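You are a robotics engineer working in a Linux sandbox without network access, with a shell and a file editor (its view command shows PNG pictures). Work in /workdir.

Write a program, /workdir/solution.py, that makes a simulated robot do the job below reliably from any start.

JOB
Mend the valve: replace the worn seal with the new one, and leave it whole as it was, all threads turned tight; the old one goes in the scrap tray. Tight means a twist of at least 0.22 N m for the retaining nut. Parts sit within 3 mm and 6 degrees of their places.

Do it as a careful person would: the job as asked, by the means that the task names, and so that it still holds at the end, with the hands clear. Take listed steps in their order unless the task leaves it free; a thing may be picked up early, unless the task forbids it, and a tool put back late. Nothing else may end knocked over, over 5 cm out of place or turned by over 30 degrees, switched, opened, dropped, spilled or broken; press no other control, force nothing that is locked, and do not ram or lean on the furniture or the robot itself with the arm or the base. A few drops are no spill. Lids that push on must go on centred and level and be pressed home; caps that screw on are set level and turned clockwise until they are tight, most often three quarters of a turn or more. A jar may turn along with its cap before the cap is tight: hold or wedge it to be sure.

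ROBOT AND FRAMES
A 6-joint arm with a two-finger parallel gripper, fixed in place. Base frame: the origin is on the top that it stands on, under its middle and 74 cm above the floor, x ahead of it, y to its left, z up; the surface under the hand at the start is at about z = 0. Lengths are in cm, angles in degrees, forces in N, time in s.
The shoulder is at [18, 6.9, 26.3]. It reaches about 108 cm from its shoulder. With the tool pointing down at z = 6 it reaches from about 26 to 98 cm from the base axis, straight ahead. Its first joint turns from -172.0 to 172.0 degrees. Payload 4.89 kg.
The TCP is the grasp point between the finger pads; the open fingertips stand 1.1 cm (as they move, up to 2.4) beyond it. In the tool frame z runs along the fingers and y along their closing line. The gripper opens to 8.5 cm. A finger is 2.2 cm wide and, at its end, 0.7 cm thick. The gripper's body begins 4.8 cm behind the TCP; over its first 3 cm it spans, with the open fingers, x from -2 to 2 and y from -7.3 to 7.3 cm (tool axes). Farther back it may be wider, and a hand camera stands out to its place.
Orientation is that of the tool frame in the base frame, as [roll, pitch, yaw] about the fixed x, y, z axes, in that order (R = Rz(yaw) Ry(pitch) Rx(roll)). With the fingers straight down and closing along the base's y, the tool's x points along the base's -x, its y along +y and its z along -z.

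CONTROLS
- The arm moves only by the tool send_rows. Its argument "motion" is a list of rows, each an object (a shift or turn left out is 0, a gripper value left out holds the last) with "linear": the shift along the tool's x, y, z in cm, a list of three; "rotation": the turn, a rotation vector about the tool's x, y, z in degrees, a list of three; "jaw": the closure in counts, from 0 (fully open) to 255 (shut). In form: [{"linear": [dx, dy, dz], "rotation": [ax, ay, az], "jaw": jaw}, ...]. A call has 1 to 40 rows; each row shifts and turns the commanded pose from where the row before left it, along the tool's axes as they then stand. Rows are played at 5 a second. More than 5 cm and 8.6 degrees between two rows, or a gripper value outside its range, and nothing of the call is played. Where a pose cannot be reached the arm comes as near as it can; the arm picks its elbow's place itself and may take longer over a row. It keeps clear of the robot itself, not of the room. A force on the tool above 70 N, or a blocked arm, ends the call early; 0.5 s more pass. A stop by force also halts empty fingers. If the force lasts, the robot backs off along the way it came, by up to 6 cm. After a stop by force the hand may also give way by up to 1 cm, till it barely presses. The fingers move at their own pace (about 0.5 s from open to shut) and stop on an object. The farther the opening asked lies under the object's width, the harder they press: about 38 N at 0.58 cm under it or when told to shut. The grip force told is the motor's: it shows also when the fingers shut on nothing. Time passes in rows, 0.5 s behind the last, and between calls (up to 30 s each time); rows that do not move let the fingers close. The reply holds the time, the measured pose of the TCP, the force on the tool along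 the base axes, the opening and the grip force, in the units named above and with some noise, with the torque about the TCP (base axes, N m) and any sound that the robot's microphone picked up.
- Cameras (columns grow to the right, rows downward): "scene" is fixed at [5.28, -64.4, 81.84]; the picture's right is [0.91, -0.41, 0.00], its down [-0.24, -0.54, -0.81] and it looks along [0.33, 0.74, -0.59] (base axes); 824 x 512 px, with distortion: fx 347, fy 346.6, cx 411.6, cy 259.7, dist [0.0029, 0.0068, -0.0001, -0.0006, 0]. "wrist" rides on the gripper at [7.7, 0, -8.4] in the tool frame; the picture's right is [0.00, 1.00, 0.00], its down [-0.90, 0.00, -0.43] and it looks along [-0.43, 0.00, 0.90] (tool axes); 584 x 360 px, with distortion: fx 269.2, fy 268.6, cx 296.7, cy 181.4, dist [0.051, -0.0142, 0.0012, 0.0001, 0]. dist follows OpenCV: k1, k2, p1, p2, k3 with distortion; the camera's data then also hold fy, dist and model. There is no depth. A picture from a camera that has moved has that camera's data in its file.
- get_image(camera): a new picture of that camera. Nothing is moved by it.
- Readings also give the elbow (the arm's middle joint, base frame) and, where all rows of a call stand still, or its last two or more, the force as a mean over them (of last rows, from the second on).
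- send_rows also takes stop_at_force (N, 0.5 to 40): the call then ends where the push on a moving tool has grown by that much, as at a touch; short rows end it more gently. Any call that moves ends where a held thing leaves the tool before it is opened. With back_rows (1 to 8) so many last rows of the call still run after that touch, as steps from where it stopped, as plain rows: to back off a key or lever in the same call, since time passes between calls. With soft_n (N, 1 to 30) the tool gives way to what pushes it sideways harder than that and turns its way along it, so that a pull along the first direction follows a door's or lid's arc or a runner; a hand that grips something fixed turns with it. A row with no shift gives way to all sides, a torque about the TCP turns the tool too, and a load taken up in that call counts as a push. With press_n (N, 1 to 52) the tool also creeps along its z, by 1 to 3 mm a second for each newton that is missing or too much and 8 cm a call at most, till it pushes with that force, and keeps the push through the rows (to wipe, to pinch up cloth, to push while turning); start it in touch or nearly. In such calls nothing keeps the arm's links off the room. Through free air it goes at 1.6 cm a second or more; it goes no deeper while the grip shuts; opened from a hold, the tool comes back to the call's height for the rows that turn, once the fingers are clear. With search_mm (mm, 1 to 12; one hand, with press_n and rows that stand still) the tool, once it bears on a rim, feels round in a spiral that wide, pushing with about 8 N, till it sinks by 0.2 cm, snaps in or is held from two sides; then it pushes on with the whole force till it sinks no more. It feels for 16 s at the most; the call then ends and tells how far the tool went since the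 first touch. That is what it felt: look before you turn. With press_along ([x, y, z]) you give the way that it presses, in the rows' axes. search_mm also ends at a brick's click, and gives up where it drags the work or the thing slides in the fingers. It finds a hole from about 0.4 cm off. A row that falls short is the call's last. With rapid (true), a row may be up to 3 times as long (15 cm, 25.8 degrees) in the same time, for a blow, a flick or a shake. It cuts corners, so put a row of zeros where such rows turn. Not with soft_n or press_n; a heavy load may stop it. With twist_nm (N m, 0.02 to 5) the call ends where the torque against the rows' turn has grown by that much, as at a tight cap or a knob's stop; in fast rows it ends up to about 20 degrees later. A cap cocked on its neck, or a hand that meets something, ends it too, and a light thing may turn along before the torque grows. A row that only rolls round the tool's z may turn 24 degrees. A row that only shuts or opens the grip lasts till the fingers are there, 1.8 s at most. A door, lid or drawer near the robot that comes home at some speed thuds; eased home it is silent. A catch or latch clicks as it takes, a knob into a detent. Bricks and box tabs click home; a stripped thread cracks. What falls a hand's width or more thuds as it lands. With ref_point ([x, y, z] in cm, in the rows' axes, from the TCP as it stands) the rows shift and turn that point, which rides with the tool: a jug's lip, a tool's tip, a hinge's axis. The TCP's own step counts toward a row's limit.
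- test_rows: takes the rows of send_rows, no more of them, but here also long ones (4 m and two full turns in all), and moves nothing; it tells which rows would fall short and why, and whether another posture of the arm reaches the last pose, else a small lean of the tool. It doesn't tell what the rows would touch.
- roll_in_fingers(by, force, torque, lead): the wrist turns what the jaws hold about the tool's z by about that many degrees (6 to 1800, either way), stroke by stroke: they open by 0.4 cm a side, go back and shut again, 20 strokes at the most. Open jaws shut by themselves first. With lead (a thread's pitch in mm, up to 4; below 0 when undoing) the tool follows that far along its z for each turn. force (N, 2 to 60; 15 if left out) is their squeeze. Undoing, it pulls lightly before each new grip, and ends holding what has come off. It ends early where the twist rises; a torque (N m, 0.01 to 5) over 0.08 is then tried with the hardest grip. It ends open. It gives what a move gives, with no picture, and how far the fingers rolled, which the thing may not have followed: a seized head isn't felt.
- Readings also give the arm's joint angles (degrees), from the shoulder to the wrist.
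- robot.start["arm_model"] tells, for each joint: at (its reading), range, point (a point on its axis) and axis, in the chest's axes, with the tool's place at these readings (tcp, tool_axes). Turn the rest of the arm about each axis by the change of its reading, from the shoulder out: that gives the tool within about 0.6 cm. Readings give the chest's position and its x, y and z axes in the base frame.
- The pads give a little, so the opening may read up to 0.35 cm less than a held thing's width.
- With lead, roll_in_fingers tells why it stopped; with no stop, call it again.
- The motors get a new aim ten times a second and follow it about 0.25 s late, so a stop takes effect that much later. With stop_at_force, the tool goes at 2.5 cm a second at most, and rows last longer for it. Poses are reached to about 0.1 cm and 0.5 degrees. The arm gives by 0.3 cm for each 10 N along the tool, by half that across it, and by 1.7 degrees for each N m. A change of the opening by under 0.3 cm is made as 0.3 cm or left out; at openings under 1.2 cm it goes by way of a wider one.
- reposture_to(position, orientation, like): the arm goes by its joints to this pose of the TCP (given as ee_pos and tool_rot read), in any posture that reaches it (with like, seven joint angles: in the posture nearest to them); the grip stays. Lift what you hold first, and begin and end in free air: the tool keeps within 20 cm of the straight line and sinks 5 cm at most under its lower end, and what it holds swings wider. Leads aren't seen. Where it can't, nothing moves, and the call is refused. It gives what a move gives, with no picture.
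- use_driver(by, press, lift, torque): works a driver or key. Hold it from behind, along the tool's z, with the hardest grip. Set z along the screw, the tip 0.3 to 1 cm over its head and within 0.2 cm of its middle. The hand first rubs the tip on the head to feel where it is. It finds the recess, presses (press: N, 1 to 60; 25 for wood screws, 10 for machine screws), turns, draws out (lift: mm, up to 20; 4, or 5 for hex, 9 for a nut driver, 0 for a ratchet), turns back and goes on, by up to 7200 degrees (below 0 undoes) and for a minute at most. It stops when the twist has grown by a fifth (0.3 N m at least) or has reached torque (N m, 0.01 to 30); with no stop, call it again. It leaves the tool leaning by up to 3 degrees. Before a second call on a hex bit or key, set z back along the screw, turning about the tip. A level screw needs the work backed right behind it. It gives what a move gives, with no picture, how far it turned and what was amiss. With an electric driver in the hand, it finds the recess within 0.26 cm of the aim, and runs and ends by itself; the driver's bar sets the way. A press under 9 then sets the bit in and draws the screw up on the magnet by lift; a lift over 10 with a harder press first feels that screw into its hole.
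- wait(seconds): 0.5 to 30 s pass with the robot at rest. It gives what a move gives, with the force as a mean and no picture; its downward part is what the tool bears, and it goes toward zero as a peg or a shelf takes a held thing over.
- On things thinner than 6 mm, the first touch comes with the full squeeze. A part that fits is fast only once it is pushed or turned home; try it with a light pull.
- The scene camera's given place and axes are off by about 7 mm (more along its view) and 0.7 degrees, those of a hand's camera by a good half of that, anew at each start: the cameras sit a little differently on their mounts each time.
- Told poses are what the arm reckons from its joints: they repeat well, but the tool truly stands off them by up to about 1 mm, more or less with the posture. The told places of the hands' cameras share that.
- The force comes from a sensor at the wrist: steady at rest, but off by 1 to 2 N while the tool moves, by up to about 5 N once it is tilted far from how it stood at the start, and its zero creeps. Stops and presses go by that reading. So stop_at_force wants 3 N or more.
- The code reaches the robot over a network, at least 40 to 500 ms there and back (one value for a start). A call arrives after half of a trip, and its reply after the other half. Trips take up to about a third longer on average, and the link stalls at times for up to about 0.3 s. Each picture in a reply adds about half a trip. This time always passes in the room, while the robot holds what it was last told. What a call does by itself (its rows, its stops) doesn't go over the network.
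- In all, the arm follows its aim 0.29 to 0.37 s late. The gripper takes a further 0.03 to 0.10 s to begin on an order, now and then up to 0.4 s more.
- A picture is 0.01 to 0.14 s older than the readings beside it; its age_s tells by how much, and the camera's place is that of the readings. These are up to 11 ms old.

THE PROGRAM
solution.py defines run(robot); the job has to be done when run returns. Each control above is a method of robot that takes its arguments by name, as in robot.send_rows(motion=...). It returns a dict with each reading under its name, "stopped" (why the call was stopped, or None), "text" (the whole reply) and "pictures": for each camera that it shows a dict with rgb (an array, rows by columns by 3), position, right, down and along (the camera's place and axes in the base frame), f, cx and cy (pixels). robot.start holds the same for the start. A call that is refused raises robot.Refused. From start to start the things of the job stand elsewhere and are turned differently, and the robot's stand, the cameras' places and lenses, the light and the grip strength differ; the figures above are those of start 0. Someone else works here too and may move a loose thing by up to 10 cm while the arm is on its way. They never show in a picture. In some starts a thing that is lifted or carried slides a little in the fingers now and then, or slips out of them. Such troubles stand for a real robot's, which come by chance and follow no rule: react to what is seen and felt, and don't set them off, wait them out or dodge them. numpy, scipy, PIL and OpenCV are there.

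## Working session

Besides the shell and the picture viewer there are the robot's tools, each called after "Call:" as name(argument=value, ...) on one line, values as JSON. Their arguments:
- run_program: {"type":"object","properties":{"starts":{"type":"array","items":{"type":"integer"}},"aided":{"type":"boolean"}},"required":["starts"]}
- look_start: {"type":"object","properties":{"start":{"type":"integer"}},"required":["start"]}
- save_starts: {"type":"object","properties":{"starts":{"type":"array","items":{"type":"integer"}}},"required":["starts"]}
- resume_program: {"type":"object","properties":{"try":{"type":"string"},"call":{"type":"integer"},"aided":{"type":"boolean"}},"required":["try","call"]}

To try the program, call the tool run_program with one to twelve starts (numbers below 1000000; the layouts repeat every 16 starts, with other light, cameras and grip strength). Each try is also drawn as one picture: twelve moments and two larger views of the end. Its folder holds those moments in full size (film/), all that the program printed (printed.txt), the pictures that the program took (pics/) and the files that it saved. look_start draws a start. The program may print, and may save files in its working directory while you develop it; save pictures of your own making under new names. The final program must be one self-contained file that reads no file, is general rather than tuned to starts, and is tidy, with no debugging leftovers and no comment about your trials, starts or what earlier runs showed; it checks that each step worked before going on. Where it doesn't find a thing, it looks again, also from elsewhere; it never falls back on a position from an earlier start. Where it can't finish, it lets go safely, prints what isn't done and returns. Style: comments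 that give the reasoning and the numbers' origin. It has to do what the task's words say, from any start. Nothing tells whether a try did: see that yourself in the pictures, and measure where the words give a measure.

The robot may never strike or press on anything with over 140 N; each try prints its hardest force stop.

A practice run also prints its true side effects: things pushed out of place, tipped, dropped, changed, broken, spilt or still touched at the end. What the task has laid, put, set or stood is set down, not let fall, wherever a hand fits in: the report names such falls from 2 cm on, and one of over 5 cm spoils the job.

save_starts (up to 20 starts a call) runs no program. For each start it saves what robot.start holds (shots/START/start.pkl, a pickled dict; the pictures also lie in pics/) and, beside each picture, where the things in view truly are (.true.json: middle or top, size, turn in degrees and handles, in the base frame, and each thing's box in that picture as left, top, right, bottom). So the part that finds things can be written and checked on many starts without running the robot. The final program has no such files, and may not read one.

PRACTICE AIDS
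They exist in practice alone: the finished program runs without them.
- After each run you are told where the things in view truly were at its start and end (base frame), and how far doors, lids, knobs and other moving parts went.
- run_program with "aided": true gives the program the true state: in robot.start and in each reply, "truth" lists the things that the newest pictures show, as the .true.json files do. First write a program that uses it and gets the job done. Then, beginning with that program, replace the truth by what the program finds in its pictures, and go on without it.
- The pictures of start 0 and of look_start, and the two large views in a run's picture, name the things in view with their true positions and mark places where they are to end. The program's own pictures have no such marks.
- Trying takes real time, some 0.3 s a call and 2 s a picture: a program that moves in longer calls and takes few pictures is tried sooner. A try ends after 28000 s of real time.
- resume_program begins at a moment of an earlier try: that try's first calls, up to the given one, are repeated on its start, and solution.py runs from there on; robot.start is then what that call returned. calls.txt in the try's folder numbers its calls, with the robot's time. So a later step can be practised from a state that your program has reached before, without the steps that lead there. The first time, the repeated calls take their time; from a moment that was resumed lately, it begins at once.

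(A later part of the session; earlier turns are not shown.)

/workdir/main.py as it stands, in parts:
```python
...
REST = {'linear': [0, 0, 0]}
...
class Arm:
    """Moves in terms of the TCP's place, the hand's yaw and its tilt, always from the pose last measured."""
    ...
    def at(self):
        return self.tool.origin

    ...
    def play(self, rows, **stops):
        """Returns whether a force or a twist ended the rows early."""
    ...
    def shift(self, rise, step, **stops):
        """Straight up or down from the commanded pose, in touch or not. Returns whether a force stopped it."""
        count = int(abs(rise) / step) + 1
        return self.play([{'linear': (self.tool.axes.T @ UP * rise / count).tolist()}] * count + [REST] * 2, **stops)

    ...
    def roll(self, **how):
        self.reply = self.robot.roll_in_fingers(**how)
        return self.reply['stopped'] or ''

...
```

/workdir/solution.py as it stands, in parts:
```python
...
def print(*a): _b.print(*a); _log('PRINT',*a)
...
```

View /workdir/v/s.png

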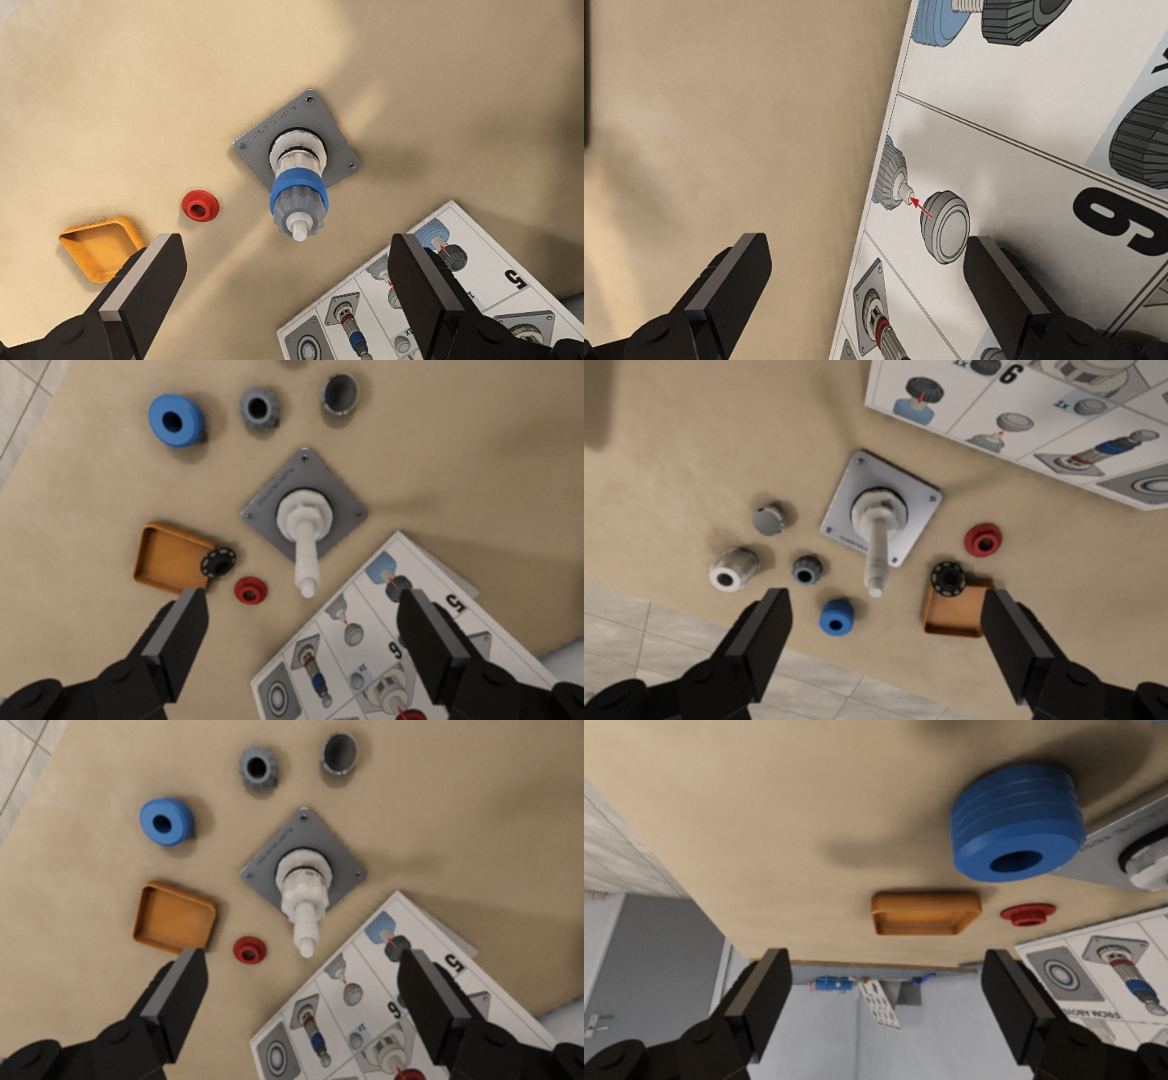

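```bash
cd /workdir && grep -v " test \|look \[" runs/023_start54/log.txt | grep -A26 -m1 "PRINT retaining nut: the arm" | cut -c1-190; grep -v " test \|look \[" runs/023_start54/log.txt | grep -A16 -m1 "PRINT retaining nut: it does" | cut -c1-190
```

```text
PRINT retaining nut: the arm cannot get there; trying again
113 make_safe/shift 306.2 [23.48, 40.14, 27.95] F [-0.2, -0.2, -0.2] Tz 0.01 w 4.76 ([-0.1, -0.0, -1.3], 2)  
## hold retaining nut ([0.08, 0.06, 0.07], 'lean', 1.0, 2)
## park [-20.0, -4.0, 0.0]
171 make_safe/jaws 312.2 [23.48, 40.14, 27.95] F [-0.2, -0.2, -0.2] Tz 0.01 w 6.84   
172 make_safe/shift 313.5 [23.48, 40.14, 27.94] F [-0.2, -0.2, -0.2] Tz 0.0 w 6.84   
## yaw 135 crowd 13.0
175 side_view/travel 316.2 [33.57, 48.23, 24.14] F [1.5, 2.0, 0.0] Tz 0.06 w 6.84   
176 side_view/jaws 317.8 [33.57, 48.23, 24.14] F [1.5, 2.0, 0.1] Tz 0.05 w 8.53   
## height retaining nut 16.44 [16.4, 19.1]
## yaw -25 crowd 5.7
180 take_from_stem/travel 324.9 [23.38, 40.16, 26.42] F [-0.4, -0.2, 0.4] Tz 0.01 w 8.53   
181 take_from_stem/jaws 326.4 [23.38, 40.16, 26.42] F [-0.4, -0.2, 0.4] Tz 0.02 w 6.84   
182 take_from_stem/go 330.4 [23.48, 40.13, 19.0] F [-0.4, -0.4, 0.6] Tz 0.03 w 6.84   
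## grip retaining nut ([-0.06, -0.05, -0.03], 'lean', 0.0, 0)
183 grip/jaws 331.9 [23.48, 40.15, 19.02] F [-0.3, -0.0, 0.8] Tz 0.02 w 4.73   
184 unscrew_nut/roll 365.6 [23.49, 40.17, 19.08] F [-0.4, -0.1, 0.1] Tz 0.02 w 6.96  ['fingers rolled: -103.0'] it turns too hard, or the strokes slip, at about 1
185 unscrew_nut/roll 397.9 [23.51, 40.19, 19.21] F [-0.4, -0.3, -0.1] Tz 0.01 w 7.08  ['fingers rolled: -88.0'] it turns too hard, or the strokes slip, at about 1
186 unscrew_nut/roll 430.7 [23.51, 40.23, 19.29] F [-0.3, -0.1, 0.4] Tz -0.01 w 7.08  ['fingers rolled: -88.0'] it turns too hard, or the strokes slip, at about 1
187 unscrew_nut/roll 463.3 [23.43, 40.22, 19.4] F [-0.5, -0.3, 0.3] Tz 0.0 w 7.05  ['fingers rolled: -88.0'] it turns too hard, or the strokes slip, at about 1
188 unscrew_nut/roll 495.8 [23.37, 40.22, 19.44] F [0.0, -0.2, 0.6] Tz -0.01 w 7.05  ['fingers rolled: -82.0'] it turns too hard, or the strokes slip, at about 1
189 unscrew_nut/roll 528.8 [23.63, 40.14, 19.52] F [-0.3, 0.0, 0.2] Tz 0.01 w 7.08  ['fingers rolled: -92.0'] it turns too hard, or the strokes slip, at about 1
190 unscrew_nut/roll 571.8 [23.55, 40.19, 19.62] F [-0.6, -0.2, 0.7] Tz 0.0 w 7.08  ['fingers rolled: -88.0'] it turns too hard, or the strokes slip, at about 1
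191 unscrew_nut/roll 604.6 [23.45, 40.13, 19.78] F [-0.4, -0.0, 0.5] Tz 0.02 w 7.05  ['fingers rolled: -81.0'] it turns too hard, or the strokes slip, at about 1
PRINT retaining nut: it does not come off its thread; trying again
192 make_safe/jaws 605.9 [23.45, 40.13, 19.78] F [-0.7, -0.3, 0.5] Tz 0.02 w 7.05   
193 make_safe/shift 608.1 [23.42, 40.09, 28.02] F [-0.9, -0.5, 0.5] Tz 0.0 w 7.05   
PRINT retaining nut: it does not come off its thread; trying again
192 make_safe/jaws 605.9 [23.45, 40.13, 19.78] F [-0.7, -0.3, 0.5] Tz 0.02 w 7.05   
193 make_safe/shift 608.1 [23.42, 40.09, 28.02] F [-0.9, -0.5, 0.5] Tz 0.0 w 7.05   
## yaw 135 crowd 13.0
196 side_view/travel 614.8 [33.58, 48.21, 23.97] F [1.4, 2.0, 0.6] Tz 0.06 w 7.05   
197 side_view/jaws 616.3 [33.59, 48.21, 23.97] F [1.1, 2.0, 0.6] Tz 0.07 w 8.53   
## height retaining nut 16.47 [16.4, 19.1]
## yaw -25 crowd 6.0
201 take_from_stem/travel 623.4 [23.39, 40.16, 26.56] F [-0.6, -0.4, 0.8] Tz -0.01 w 8.53   
202 take_from_stem/jaws 624.9 [23.39, 40.16, 26.56] F [-0.6, -0.2, 0.8] Tz 0.01 w 6.84   
203 take_from_stem/go 628.9 [23.44, 40.16, 18.93] F [-0.5, -0.2, 1.0] Tz -0.01 w 6.84   
## grip retaining nut ([-0.06, -0.05, -0.0], 'lean', 0.0, 0)
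204 grip/jaws 630.4 [23.46, 40.15, 18.96] F [-0.5, -0.7, 2.9] Tz -0.01 w 4.73   
205 unscrew_nut/roll 664.2 [23.4, 40.13, 19.04] F [-0.6, -0.1, 0.7] Tz 0.01 w 6.96  ['fingers rolled: -103.0'] it turns too hard, or the strokes slip, at about 1
206 unscrew_nut/roll 696.7 [23.45, 40.14, 19.14] F [-0.7, -0.3, 0.7] Tz 0.01 w 7.08  ['fingers rolled: -88.0'] it turns too hard, or the strokes slip, at about 1
207 unscrew_nut/roll 729.5 [23.49, 40.22, 19.22] F [-0.7, -0.4, 0.9] Tz 0.01 w 7.05  ['fingers rolled: -88.0'] it turns too hard, or the strokes slip, at about 1
208 unscrew_nut/roll 761.5 [23.41, 40.36, 19.33] F [-0.8, -0.8, 1.0] Tz -0.01 w 7.05  ['fingers rolled: -88.0'] it turns too hard, or the strokes slip, at about 1
```

```bash
cd /workdir && grep "^184 " runs/023_start54/calls.txt; cp main.py solution.py && cat >> solution.py <<'EOF'
def run(robot):
    robot.start.setdefault('arm_model',{'point':[[6,0,0]]})
    arm=Arm(robot)
    def show(t):
        n=[x for x in robot.get_image(camera='wrist').get('truth',[]) if x['name']=='retaining nut']
        print(t,arm.at,arm.reply.get('mean force',arm.reply['contact_force']),arm.reply['ft_torque'][2],arm.opening,(arm.reply['stopped'] or '')[:250],[(x['centre'],x['yaw'],x['tilt']) for x in n])
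    show('start')
    for k in range(3):
        arm.play([{'rotation':[0,0,-2]},REST,REST]); show('undo')
    arm.play([{'rotation':[0,0,6]},REST,REST]); show('back')
    arm.shift(0.6,0.2,stop_at_force=20); show('pull')
    arm.shift(18.98-arm.at[2],0.2); show('down')
    for k in range(3):
        arm.play([{'rotation':[0,0,8]}]*2+[REST,REST]); show('do')
    for k in range(4):
        arm.play([{'rotation':[0,0,-8]}]*2+[REST,REST]); show('undo')
EOF
```

```text
184 365.6 s roll_in_fingers
```

Call:
resume_program(try="023_start54", call=183, aided=true)

```text
start 54: the program ran to its end; ended at 353 s after 27 calls; force stops 0; side effects: valve nut is still touched; picture: runs/024_start54/film.png
truly, at the start (base frame, cm): new seal middle [29.4, 52.2, 0.8], turned 117.0 degrees; piston middle [23.5, 40.2, 9.2], turned 45.0 degrees; float middle [23.5, 40.2, 13.6], turned 45.0 degrees; retaining nut middle [23.5, 40.2, 16.7], turned 45.0 degrees; flush button middle [23.5, 40.2, 20.0], turned 45.0 degrees; worn seal middle [23.5, 40.2, 5.8], turned 45.0 degrees; valve scrap top [49.7, 53.5, 0.4], turned 50.0 degrees
truly, at the end (base frame, cm): new seal middle [29.4, 52.2, 0.8], turned 117.0 degrees; piston middle [23.5, 40.2, 9.2], turned 45.0 degrees; float middle [23.5, 40.2, 13.6], turned 45.0 degrees; retaining nut middle [23.5, 40.1, 18.3], turned -136.0 degrees; flush button middle [37.5, 34.2, 1.3], turned 35.0 degrees; worn seal middle [23.5, 40.2, 5.8], turned 45.0 degrees; valve scrap top [49.7, 53.5, 0.4], turned 50.0 degrees; leaflet middle [4.0, 64.8, 13.3], turned 30.0 degrees; scrap tray middle [49.7, 53.5, 1.1], turned 50.0 degrees
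start [23.5  40.14 19.01] [-0.29, -0.02, 0.81] 0.02 4.73  [([23.5, 40.2, 17.8], -148.0, 0)]
undo [23.5  40.14 19.01] [-0.37, -0.13, 0.72] -0.02 4.73  [([23.5, 40.2, 17.8], -146.0, 0)]
undo [23.5  40.14 19.01] [-0.58, 0.22, 0.48] -0.41 4.73  [([23.5, 40.2, 17.8], -145.0, 0)]
undo [23.5  40.14 19.02] [-0.33, -0.04, 0.47] -0.25 4.67  [([23.5, 40.2, 17.8], -145.0, 0)]
back [23.5  40.14 19.02] [-0.16, -0.23, 0.5] 0.04 4.67  [([23.5, 40.2, 17.8], -151.0, 0)]
pull [23.51 40.14 19.02] [2.79, 2.95, -15.4] 0.06 4.67  [([23.5, 40.2, 17.8], -151.0, 0)]
down [23.51 40.14 19.02] [2.9, 3.2, -15.89] 0.04 4.67  [([23.5, 40.2, 17.8], -151.0, 0)]
do [23.51 40.14 19.01] [1.92, 2.6, -13.49] 0.05 4.67  [([23.5, 40.2, 17.8], -167.0, 0)]
do [23.51 40.13 19.01] [2.46, 3.49, -16.12] 0.06 4.67  [([23.5, 40.2, 17.8], 177.0, 0)]
do [23.51 40.13 19.  ] [2.2, 3.29, -16.3] 0.0 4.67  [([23.5, 40.2, 17.8], 161.0, 0)]
undo [23.52 40.14 19.01] [1.95, 3.92, -16.13] -0.02 4.67  [([23.5, 40.2, 17.8], 176.0, 0)]
undo [23.51 40.15 19.02] [2.18, 3.48, -15.89] 0.0 4.67  [([23.5, 40.2, 17.8], -168.0, 0)]
undo [23.51 40.16 19.02] [1.87, 2.98, -12.96] -0.03 4.67  [([23.5, 40.2, 17.8], -152.0, 0)]
undo [23.5  40.17 19.53] [-0.02, 0.0, -0.04] 0.01 4.67  [([23.5, 40.1, 18.3], -136.0, 0)]
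```

```bash
cd /workdir && cp main.py solution.py && cat >> solution.py <<'EOF'
def run(robot):
    robot.start.setdefault('arm_model',{'point':[[6,0,0]]})
    arm=Arm(robot)
    def show(t):
        n=[x for x in robot.get_image(camera='wrist').get('truth',[]) if x['name']=='retaining nut']
        print(t,arm.at,arm.reply.get('mean force',arm.reply['contact_force']),arm.reply['ft_torque'][2],arm.opening,(arm.reply['stopped'] or '')[:250],[(x['centre'],x['yaw'],x['tilt']) for x in n])
    arm.roll(by=180,force=20,lead=2); show('in')
    arm.roll(by=-1800,force=30,lead=-2); show('out')
EOF
```

```text
(no output)
```

Call:
resume_program(try="023_start54", call=183, aided=true)

```text
start 54: the program ran to its end; ended at 374 s after 4 calls; force stops 0; side effects: valve nut is still touched; picture: runs/025_start54/film.png
truly, at the start (base frame, cm): new seal middle [29.4, 52.2, 0.8], turned 117.0 degrees; piston middle [23.5, 40.2, 9.2], turned 45.0 degrees; float middle [23.5, 40.2, 13.6], turned 45.0 degrees; retaining nut middle [23.5, 40.2, 16.7], turned 45.0 degrees; flush button middle [23.5, 40.2, 20.0], turned 45.0 degrees; worn seal middle [23.5, 40.2, 5.8], turned 45.0 degrees; valve scrap top [49.7, 53.5, 0.4], turned 50.0 degrees
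truly, at the end (base frame, cm): new seal middle [29.4, 52.2, 0.8], turned 117.0 degrees; piston middle [23.5, 40.2, 9.2], turned 45.0 degrees; float middle [23.5, 40.2, 13.6], turned 45.0 degrees; retaining nut middle [23.5, 40.2, 18.3], turned 11.0 degrees; flush button middle [37.5, 34.2, 1.3], turned 35.0 degrees; worn seal middle [23.5, 40.2, 5.8], turned 45.0 degrees; valve scrap top [49.7, 53.5, 0.4], turned 50.0 degrees; leaflet middle [4.0, 64.8, 13.3], turned 30.0 degrees; scrap tray middle [49.7, 53.5, 1.1], turned 50.0 degrees
in [23.49 40.16 18.96] [-0.31, -0.46, 0.18] 0.02 6.99  [([23.5, 40.2, 17.7], 32.0, 0)]
out [23.39 40.14 19.63] [-0.1, 0.2, -0.8] -0.01 4.73 it has come off its thread and is still held [([23.5, 40.2, 18.3], 11.0, 1)]
```

```bash
cd /workdir && wc -l main.py dev.py && sed -n 1,520p main.py
```

```text
 1237 main.py
   58 dev.py
 1295 total
"""Replaces the worn seal of a flush valve.

The valve is a stem on a bolted plate. From below it carries the seal, the piston, the float, the retaining nut
and the flush button. The robot takes these off from the top, parks them on bare table, lays the worn seal in the
scrap tray and builds the valve up again on the new seal.

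All things are found by laying their outlines on the edges in the wrist camera's pictures. Lengths are in cm,
angles in degrees, forces in N; the table is at z = 0.
"""
from contextlib import suppress
from dataclasses import dataclass

import cv2
import numpy as np
from scipy.ndimage import map_coordinates
from scipy.spatial import ConvexHull
from scipy.spatial.transform import Rotation


class Mishap(Exception):
    """A step went wrong in a way that a fresh attempt may mend."""


class GiveUp(Exception):
    """The job cannot go on."""


# ---------------------------------------------------------------- geometry

UP = np.array([0.0, 0.0, 1.0])


def heading(degrees):
    """Level unit vector(s) at that angle from the base's x axis."""
    a = np.radians(degrees)
    return np.stack([np.cos(a), np.sin(a), np.zeros_like(a)], -1)


def azimuth(vector):
    return np.degrees(np.arctan2(vector[1], vector[0]))


def wrap(degrees):
    return (degrees + 180) % 360 - 180


def level(points):
    return np.asarray(points, float) * [1, 1, 0]


def apart(a, b):
    """Level distance."""
    return np.linalg.norm(level(a - b), axis=-1)


def circle(radius, z, count=16):
    return radius * heading(np.arange(count) * 360.0 / count) + z * UP


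def grid(middle, half, step):
    """Points of a level square, as a list."""
    line = np.arange(-half, half + step / 2, step)
    x, y = np.meshgrid(line, line)
    return level(middle) + np.stack([x.ravel(), y.ravel(), np.zeros(x.size)], -1)


def turn(vector):
    """Rotation matrix of a rotation vector."""
    return Rotation.from_rotvec(vector, degrees=True).as_matrix()


def tool_axes(yaw, tilt):
    """The fingers close level, and point down but for a tilt toward `yaw`; the camera is on the side behind."""
    return turn(yaw * UP) @ np.diag([-1.0, 1.0, -1.0]) @ turn([0, -tilt, 0])


@dataclass
class Pose:
    """A frame: its origin and its axes as columns. A part's origin is the middle of its foot."""
    origin: np.ndarray
    axes: np.ndarray

    def outward(self, points):
        return self.origin + points @ self.axes.T

    def inward(self, points):
        return (points - self.origin) @ np.linalg.inv(self.axes).T

    def carries(self, other):
        return Pose(self.outward(other.origin), self.axes @ other.axes)

    def sees(self, other):
        return Pose(self.inward(other.origin), np.linalg.inv(self.axes) @ other.axes)


def upright(origin, yaw=0.0):
    return Pose(np.array(origin, float), turn(yaw * UP))


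# ---------------------------------------------------------------- shapes

class Turned:
    """A solid of revolution. Its profile lists (radius, height) from the bore at its foot outward, up and in."""

    def __init__(self, *profile):
        self.profile = np.array(profile, float)
        self.radius, self.height = self.profile.max(0)

    def radius_at(self, z):
        radii, heights = self.profile[1:-1].T
        return np.interp(z, heights, radii, left=0, right=0)

    def wall_points(self):
        """Points in the wall: seen from any side, they fall inside the outline."""
        return np.vstack([circle(0.5 * (self.radius_at(z) + 1.2), z, 12) for z in np.array([0.2, 0.6, 0.9]) * self.height])

    def hides(self, points, eye):
        """Which points have the solid between them and the eye."""
        rays = eye - points
        rays /= np.linalg.norm(rays, axis=1, keepdims=True)
        probes = points[:, None] + np.geomspace(0.3, 25, 24)[:, None] * rays[:, None]
        return (np.hypot(probes[..., 0], probes[..., 1]) < self.radius_at(probes[..., 2]) - 0.06).any(1)

    def edges(self, eye):
        """Points and tangents of the outline as the eye sees it, and of the rims of the bore."""
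        angles = np.arange(0, 360, 7.5)
        out, along = heading(angles), heading(angles + 90)
        corners = self.profile
        faces = np.roll(corners, -1, 0) - corners
        normals = faces[:, ::-1] * [1, -1]
        facing = normals[:, :1] * (out @ eye - corners[:, :1]) + normals[:, 1:] * (eye[2] - corners[:, 1:]) > 0
        points, tangents = [], []
        for i, (r, z) in enumerate(corners):
            # A rim is outline where one of its two faces is turned to the eye and the other away.
            seen = facing[0] if i == 0 else facing[i - 1] if i == len(corners) - 1 else facing[i] != facing[i - 1]
            points.append((r * out + z * UP)[seen])
            tangents.append(along[seen])
            # A wall is outline where its normal is square to the line of sight.
            if faces[i, 1] > 0.35:
                cosine = (r - normals[i, 1] * (eye[2] - z) / normals[i, 0]) / max(np.hypot(*eye[:2]), 1e-6)
                for side in (-1, 1) if abs(cosine) < 1 else ():
                    limb = heading(azimuth(eye) + side * np.degrees(np.arccos(cosine)))
                    wall = faces[i, 0] * limb + faces[i, 1] * UP
                    count = int(np.ceil(np.linalg.norm(wall) / 0.35))
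                    points.append(r * limb + z * UP + (np.arange(count)[:, None] + 0.5) / count * wall)
                    tangents.append(np.tile(wall, (count, 1)))
        points, tangents = np.vstack(points), np.vstack(tangents)
        seen = ~self.hides(points, eye)
        return points[seen], tangents[seen]


class Square:
    """The straight stretches of a level square rim, and the solid that stands in its middle, if any."""

    def __init__(self, half, z, core=None):
        self.core = core
        stretch = np.linspace(-0.75, 0.75, 16)[:, None] * half
        sides = (0, 90, 180, 270)
        self.points = np.vstack([half * heading(side) + stretch * heading(side + 90) + z * UP for side in sides])
        self.tangents = np.repeat([heading(side + 90) for side in sides], len(stretch), 0)

    def edges(self, eye):
        if self.core is None:
            return self.points, self.tangents
        seen = ~self.core.hides(self.points, eye)
        points, tangents = self.core.edges(eye)
        return np.vstack([self.points[seen], points]), np.vstack([self.tangents[seen], tangents])


@dataclass(eq=False)
class Part:
    name: str
    shape: Turned
    colour: str
    seat: float    # height of its foot in the whole valve
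    width: float   # where the fingers take it
    tilt: float    # of the hand that takes it
    rise: float    # of the TCP over its foot
    back: float    # of the TCP behind its axis
    support: float = 0.62   # the least share of its outline that has to show

    def grasp(self, foot, yaw):
        """The TCP's place for taking the part where it stands upright."""
        return foot + self.rise * UP - self.back * heading(yaw)


# The sizes are the parts' own, measured in pictures. Button and nut sit at the top of the stem and are taken from
# above. The others are taken with the hand tilted by 45 degrees and a little behind the axis: so the stem passes
# the gripper's body by 1.3 cm, and the camera stays off the table. A seal is taken by its hub, above the flange.
SEAL = Turned((1.12, 0), (2.85, 0.03), (2.86, 0.42), (1.77, 0.42), (1.77, 1.6), (1.12, 1.6))
WORN_SEAL = Part('worn seal', SEAL, 'black', 5.0, 3.6, 45, 3.0, 0.83, 0.5)
NEW_SEAL = Part('new seal', SEAL, 'red', 5.0, 3.6, 45, 3.0, 0.83, 0.55)
PISTON = Part('piston', Turned((1.14, 0), (2.9, 0), (2.9, 0.5), (2.72, 0.5), (2.7, 4.3), (2.1, 5.2), (1.14, 5.2)),
              'plain', 6.6, 5.4, 45, 3.4, 0.4)
FLOAT = Part('float', Turned((1.14, 0), (2.6, 0), (2.9, 0.3), (2.9, 3.2), (2.5, 3.6), (1.14, 3.6)),
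             'blue', 11.8, 5.8, 45, 2.4, 0.4)
NUT = Part('retaining nut', Turned((1.15, 0), (2.38, 0), (2.4, 1.5), (1.6, 2.66), (1.15, 2.66)),
           'plain', 15.4, 4.8, 0, 2.5, 0)
BUTTON = Part('flush button', Turned((0.6, 0), (1.6, 0), (1.9, 0.9), (2.17, 1.05), (2.2, 2.0), (1.9, 2.5), (1.88, 2.5)),
              'plain', 18.8, 4.4, 0, 2.9, 0, 0.52)

# The whole valve over its plate: gasket, seat and piston, float, nut, stem, button.
STACK = Turned((0.1, 0.8), (4.36, 0.8), (4.36, 0.9), (2.7, 0.9), (2.7, 11.85), (2.9, 12.2), (2.9, 15.0), (2.4, 15.4),
               (2.4, 17.1), (1.6, 18.15), (1.1, 18.15), (1.1, 18.8), (1.6, 18.8), (1.9, 19.7), (2.2, 20.0),
               (2.2, 20.9), (1.87, 21.3), (1.85, 21.3))
VALVE = Square(7.02, 0.68, STACK)
TRAY = Square(5.5, 2.2)
TRAY_FLOOR = 0.4
STEM_TOP = 20.05    # the end of the pin that takes the button
THREAD_TOP = 18.0   # from here up the stem narrows to that pin, which leads a bore on from 0.5 cm off

# ---------------------------------------------------------------- pictures

# `red` and `blue` are the logarithms of R/G and B/G less those of the table, which takes out the camera's colour
# cast and all shading; `light` is the logarithm of the brightness over that of the surroundings. In (red, blue),
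# grey things are near (-0.1, 0.2), the float (-0.6, 0.55), the new seal (0.8, 0) and the tray (0.3, -0.45), or
# (0.17, -0.1) where it has a sheen.
COLOURS = {
    'table': lambda red, blue, light: (np.hypot(red, blue) < 0.09) & (light > -0.7),
    'grey': lambda red, blue, light: (blue - 0.5 * red > 0.12) & (blue - red < 0.6) & (red < 0.1),
    'blue': lambda red, blue, light: (blue - red > 0.7) & (red < -0.25),
    'red': lambda red, blue, light: (red > 0.4) & (blue > -0.25),
    'orange': lambda red, blue, light: (red > 0.11) & (red < 0.5) & (blue < -0.06),
    'black': lambda red, blue, light: (light < -0.5) & (np.hypot(red, blue) < 0.4),
    # White, grey or chrome, which mirrors whatever is over it: anything but table or a strong colour.
    'plain': lambda red, blue, light: ((np.hypot(red, blue) > 0.09) | (abs(light) > 0.35)) & (abs(blue - red) < 0.6),
}

# The wrist camera in the tool's frame, as the robot's description gives it.
WRIST_CAMERA = Pose(np.array([7.7, 0, -8.4]), np.array([[0, 1, 0], [-0.904, 0, -0.427], [-0.427, 0, 0.904]]).T)


def finger_reach(opening):
    """How far the fingertips stand beyond the TCP: they swing forward as they close."""
    return np.interp(opening, [0, 3.6, 5.8, 8.5], [2.4, 2.27, 1.9, 1.1])


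class Camera:
    """What is learnt about a camera: how it sits off its told pose (cm, degrees), and the table's tint in it."""

    def __init__(self):
        self.mount = np.zeros(6)
        self.tint = np.array([0.06, -0.19])


class View:
    """One picture. Given the gripper's opening, it is the wrist camera's, and the fingers are masked out."""

    def __init__(self, picture, camera, opening=None):
        self.camera = camera
        u, _, vt = np.linalg.svd(np.array([picture[key] for key in ('right', 'down', 'along')], float).T)
        self.told = Pose(np.array(picture['position'], float), u @ vt)
        self.focal = np.array([picture['f'], picture.get('fy', picture['f'])])
        self.centre = np.array([picture['cx'], picture['cy']])
        self.dist = picture.get('dist', [0] * 5)

        rgb = cv2.GaussianBlur(np.asarray(picture['rgb'], np.float32), (0, 0), 0.8)
        r, g, b = cv2.split(rgb)
        # Brightness counts less than colour, so that shadows make weak edges.
        self.contrast = np.dstack([0.2 * (r + g + b), r - g, b - g])
        r, g, b = cv2.split(np.log(cv2.GaussianBlur(rgb, (0, 0), 0.8) + 6))
        self.tint = np.dstack([r - g, b - g])
        light = (r + g + b) / 3
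        self.light = light - cv2.medianBlur((light * 40).astype(np.uint8), 75) / np.float32(40)
        self.unmasked = np.ones(light.shape, np.uint8)
        if opening is not None:
            self.mask_fingers(opening)

    def mask_fingers(self, opening):
        tip, half = finger_reach(opening), opening / 2
        pad = [(x, half + y, z) for x in (-1.25, 1.25) for y in (-0.15, 1.0) for z in (tip + 0.2, tip - 4)]
        link = [(x, half + y, z) for x in (-2, 2) for y, z in ((0.4, tip - 3.5), (1.8, tip - 2), (-0.5, -5), (5, -5.5))]
        for corners in (pad, link):
            for side in (1, -1):
                pixels, _ = self.project(self.told.outward(WRIST_CAMERA.inward(np.array(corners) * [1, side, 1])))
                cv2.fillConvexPoly(self.unmasked, cv2.convexHull(pixels.round().astype(np.int32)), 0)

    def eye(self, mount=None):
        mount = self.camera.mount if mount is None else mount
        return self.told.carries(Pose(mount[:3], turn(mount[3:])))

    def project(self, points, mount=None):
        """The points' pixels (OpenCV's lens model), and which of them are in sight."""
        own = self.eye(mount).inward(points)
        x, y = (np.clip(own[..., k] / np.maximum(own[..., 2], 0.1), -1.6, 1.6) for k in (0, 1))
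        k1, k2, p1, p2, k3 = self.dist
        rr = x * x + y * y
        scale = 1 + rr * (k1 + rr * (k2 + rr * k3))
        pixels = self.centre + self.focal * np.stack([x * scale + 2 * p1 * x * y + p2 * (rr + 2 * x * x),
                                                      y * scale + 2 * p2 * x * y + p1 * (rr + 2 * y * y)], -1)
        inside = (own[..., 2] > 1) & (pixels > 3).all(-1) & (pixels < np.array(self.light.shape[::-1]) - 4).all(-1)
        return pixels, inside & (self.pick(self.unmasked, pixels) > 0)

    @staticmethod
    def pick(image, pixels):
        columns = np.clip(pixels[..., 0].round().astype(int), 0, image.shape[1] - 1)
        rows = np.clip(pixels[..., 1].round().astype(int), 0, image.shape[0] - 1)
        return image[rows, columns]

    def shows(self, colour, points, table=None):
        """Which points show the colour, and which are in sight at all."""
        pixels, seen = self.project(points)
        tint = self.pick(self.tint, pixels) - (self.camera.tint if table is None else table)
        return COLOURS[colour](tint[..., 0], tint[..., 1], self.pick(self.light, pixels)) & seen, seen

    def share(self, colour, points, table=None):
        """The share of each set of points that shows the colour; less, if much of the set is out of sight."""
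        matches, seen = self.shows(colour, points, table)
        return matches.sum(-1) / np.maximum(seen.sum(-1), 0.6 * seen.shape[-1])

    def tint_at(self, points):
        return np.median(self.pick(self.tint, self.project(points)[0]), axis=-2)

    def outline(self, shape, pose):
        """The shape's edge points in its own frame, their pixels, the normals there, and which are in sight."""
        points, tangents = shape.edges(pose.inward(self.eye().origin))
        pixels, seen = self.project(pose.outward(points))
        along = self.project(pose.outward(points + 0.01 * tangents))[0] - pixels
        along /= np.maximum(np.linalg.norm(along, axis=1, keepdims=True), 1e-9)
        return points, pixels, along[:, ::-1] * [1, -1], seen

    def best_shift(self, shape, pose, shifts):
        """Of the shifts of the pose, the one with the sharpest outline: that sharpness (0 to 1) and the new pose."""
        points, _, normals, _ = self.outline(shape, pose)
        pixels, seen = self.project(pose.outward(points) + shifts[:, None])
        change = self.pick(self.contrast, pixels + 1.5 * normals) - self.pick(self.contrast, pixels - 1.5 * normals)
        sharp = np.minimum(np.linalg.norm(change, axis=-1) / 20, 1) * seen
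        sharp = sharp.sum(1) / np.maximum(seen.sum(1), 0.6 * len(points))
        return sharp.max(), Pose(pose.origin + shifts[sharp.argmax()], pose.axes)

    def find_edges(self, pixels, normals, reach):
        """Looks across each expected edge, `reach` pixels to either side, for a sharp and near change of colour.

        Returns its strength (0 for none, up to 1) and its pixel. Grain makes changes of up to 4 levels.
        """
        steps = np.arange(-reach - 1.5, reach + 1.51, 0.5)
        line = pixels[:, None] + steps[:, None] * normals[:, None]
        band = line[:, :, None] + np.array([[-1], [0], [1]]) * (normals[:, ::-1] * [1, -1])[:, None, None]
        colours = np.stack([map_coordinates(channel, [band[..., 1], band[..., 0]], order=1, mode='nearest').mean(2)
                            for channel in np.moveaxis(self.contrast, -1, 0)], -1)
        change = np.linalg.norm(colours[:, 4:] - colours[:, :-4], axis=-1)
        before, here, after, steps = change[:, :-2], change[:, 1:-1], change[:, 2:], steps[3:-3]
        peak = (here > before) & (here >= after) & (here > 4) & (self.pick(self.unmasked, line[:, 3:-3]) > 0)
        merit = peak * np.minimum(here, 30) * np.exp(-0.7 * (steps / reach) ** 2)
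        best = np.arange(len(pixels)), merit.argmax(1)
        before, here, after = before[best], here[best], after[best]
        offsets = steps[best[1]] + 0.25 * (after - before) / np.maximum(2 * here - before - after, 1e-6)
        return peak[best] * np.minimum(here / 15, 1), pixels + offsets[:, None] * normals


def freedom(shift=(0, 0, 0), rotation=(0, 0, 0), mount=(0,) * 6):
    """One way in which a fit may change things, as large as that change is likely to be."""
    return np.concatenate([shift, rotation, mount]).astype(float)


SLIDE = [freedom(shift=(1, 0, 0)), freedom(shift=(0, 1, 0))]
SWIVEL = [freedom(rotation=10 * UP)]
MOUNT = [freedom(mount=0.3 * unit) for unit in np.eye(6)]   # about 0.3 cm and 0.3 degrees, by the description


def fit(views, shape, start, freedoms, reaches, pivot=0.0):
    """Lays the shape's outline on the edges in the views, in rounds of shrinking reach (pixels).

    The shape turns about the point at height `pivot` on its axis. With MOUNT among the freedoms, the camera's mount
    is corrected too. Returns the support, the share of the outline that lies on a clear edge, and the pose.
    """
    camera, freedoms = views[0].camera, np.array(freedoms)
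    first_mount, amounts = camera.mount, np.zeros(len(freedoms))

    def state(amounts):
        change = amounts @ freedoms
        axes = turn(change[3:6]) @ start.axes
        return Pose(start.origin + change[:3] + pivot * (start.axes - axes)[:, 2], axes), first_mount + change[6:]

    def misses(amounts, matches):
        pose, mount = state(amounts)
        return np.concatenate([((view.project(pose.outward(points), mount)[0] - pixels) * normals).sum(1)
                               for view, points, pixels, normals in matches])

    for reach in reaches:
        pose, camera.mount = state(amounts)
        matches, strengths, in_sight = [], [], 0
        for view in views:
            points, pixels, normals, seen = view.outline(shape, pose)
            strength, pixels = view.find_edges(pixels, normals, reach)
            found = seen & (strength > 0)
            matches.append((view, points[found], pixels[found], normals[found]))
            strengths.append(strength[found])
            in_sight += seen.sum()
        miss = misses(amounts, matches)
        slopes = np.stack([misses(amounts + 0.01 * unit, matches) - miss for unit in np.eye(len(amounts))], 1) / 0.01
        step = np.zeros(len(amounts))
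        for _ in range(6):
            # Cauchy weights keep stray edges out; neighbouring points err alike, so four of them count as one.
            weighted = 0.25 * slopes.T / (1 + ((miss + slopes @ step) / max(0.6, reach / 4)) ** 2)
            step = -np.linalg.solve(weighted @ slopes + np.eye(len(amounts)), weighted @ miss + amounts)
        amounts = amounts + step
    pose, camera.mount = state(amounts)
    return np.concatenate(strengths) @ np.exp(-0.5 * misses(amounts, matches) ** 2) / max(in_sight, 30), pose


def best_of(results):
    return max(results, key=lambda result: result[0], default=(0, None))


def best_few(results, count):
    return [pose for _, pose in sorted(results, key=lambda result: -result[0])[:count]]


def peaks(places, scores, count, floor, spacing):
    """The best scores over the floor with their places, no two of them closer than the spacing."""
    scores, found = np.array(scores, float), []
    while len(found) < count and len(scores) and scores.max() > floor:
        found.append((scores.max(), places[scores.argmax()]))
        scores[apart(places, found[-1][1]) < spacing] = -np.inf
    return found


def blobs(view, colour, places, inner, outer, count):
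    """Places where the inner points show the colour and the outer ones do not."""
    places = places[view.shows(colour, places + inner[0])[0] | view.shows(colour, places + inner[len(inner) // 2])[0]]
    scores = view.share(colour, places[:, None] + inner) - view.share(colour, places[:, None] + outer)
    return [place for _, place in peaks(places, scores, count, 0.15, 0.7 * np.hypot(*outer[0, :2]))]


ROUND_PLATE = circle(11, 0, 24)   # just outside the corners of the valve's plate


def valve_guesses(view, middle, half):
    """Places where a blue ring stands over a grey plate on evenly tinted ground, with their scores."""
    places = grid(middle, half, 0.7)
    blue = view.share('blue', places[:, None] + circle(2.6, FLOAT.seat + 2.4, 12))
    places, blue = places[blue > 0.2, None], blue[blue > 0.2]
    if not len(places):
        return []
    table = view.tint_at(places + ROUND_PLATE)[:, None]
    scores = blue * view.share('grey', places + circle(6, 0.7), table) * view.share('table', places + ROUND_PLATE, table)
    return peaks(places[:, 0], scores, 3, 0.1, 6)


def fit_square(view, shape, place):
    starts = [view.best_shift(shape, upright(place, yaw), grid(0 * UP, 2, 0.2)) for yaw in range(0, 90, 5)]
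    return best_of(fit([view], shape, start, SLIDE + SWIVEL, (5, 3, 2)) for start in best_few(starts, 3))


def spot_tray(view, middle, half):
    """The middle of the scrap tray, or None. The leaflet's prints and wooden things have no such rim."""
    inner = np.vstack([circle(2.5, 1), circle(4.5, 1)])
    support, pose = best_of(fit_square(view, TRAY, place)
                            for place in blobs(view, 'orange', grid(middle, half, 0.7), inner, circle(9, 1), 2))
    if support > 0.45 and view.share('orange', pose.origin + circle(4.3, 1)) > 0.6:
        return pose.origin
    return None


def spot_part(view, part, places):
    """The support and pose of the best match for the part at the places on the table."""
    shape, results = part.shape, []
    inner = np.vstack([circle(1.6, 0.7 * shape.height, 12), circle(2.2, 0.6 * shape.height, 12)])
    for place in blobs(view, part.colour, places, inner, circle(4.5, 0.5 * shape.height), 6):
        _, start = view.best_shift(shape, upright(place), grid(0 * UP, 1.4, 0.2))
        support, pose = fit([view], shape, start, SLIDE, (4, 2.5, 2))
        if view.share(part.colour, pose.outward(shape.wall_points())) > 0.55:
            results.append((support, pose))
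    return best_of(results)


# ---------------------------------------------------------------- the arm

TRAVEL_HEIGHT = 28   # the fingers, and what they hold, pass 3 cm over the whole valve
SHUT = 0.0           # an opening that gives the hardest grip
REST = {'linear': [0, 0, 0]}


def approach(yaw, tilt):
    """The offset from which the hand comes to the stem: from above, and 5 cm from behind if it is tilted."""
    return 3 * UP - 5 * heading(yaw) if tilt > 10 else 7.5 * UP


class Arm:
    """Moves in terms of the TCP's place, the hand's yaw and its tilt, always from the pose last measured."""

    def __init__(self, robot):
        self.robot = robot
        self.reply = robot.start
        self.first_joint = level(robot.start['arm_model']['point'][0])
        self.camera = Camera()

    @property
    def tool(self):
        axes = Rotation.from_euler('xyz', self.reply['tool_rot'], degrees=True).as_matrix()
        return Pose(np.array(self.reply['ee_pos'], float), axes)

    @property
    def at(self):
        return self.tool.origin

    @property
    def yaw(self):
        # The last joint turns less than half a turn either way from the arm's own bearing.
        bearing = self.bearing(self.at)
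        return bearing + wrap(azimuth(self.tool.axes[:, 1]) - 90 - bearing)

    @property
    def tilt(self):
        along = self.tool.axes[:, 2]
        return np.degrees(np.arctan2(along @ heading(self.yaw), -along[2]))

    @property
    def opening(self):
        return self.reply['grip_width']

    @property
    def force(self):
        """The upward force on the tool."""
        return self.reply.get('mean force', self.reply['contact_force'])[2]

    def bearing(self, place):
        return azimuth(place - self.first_joint)
```

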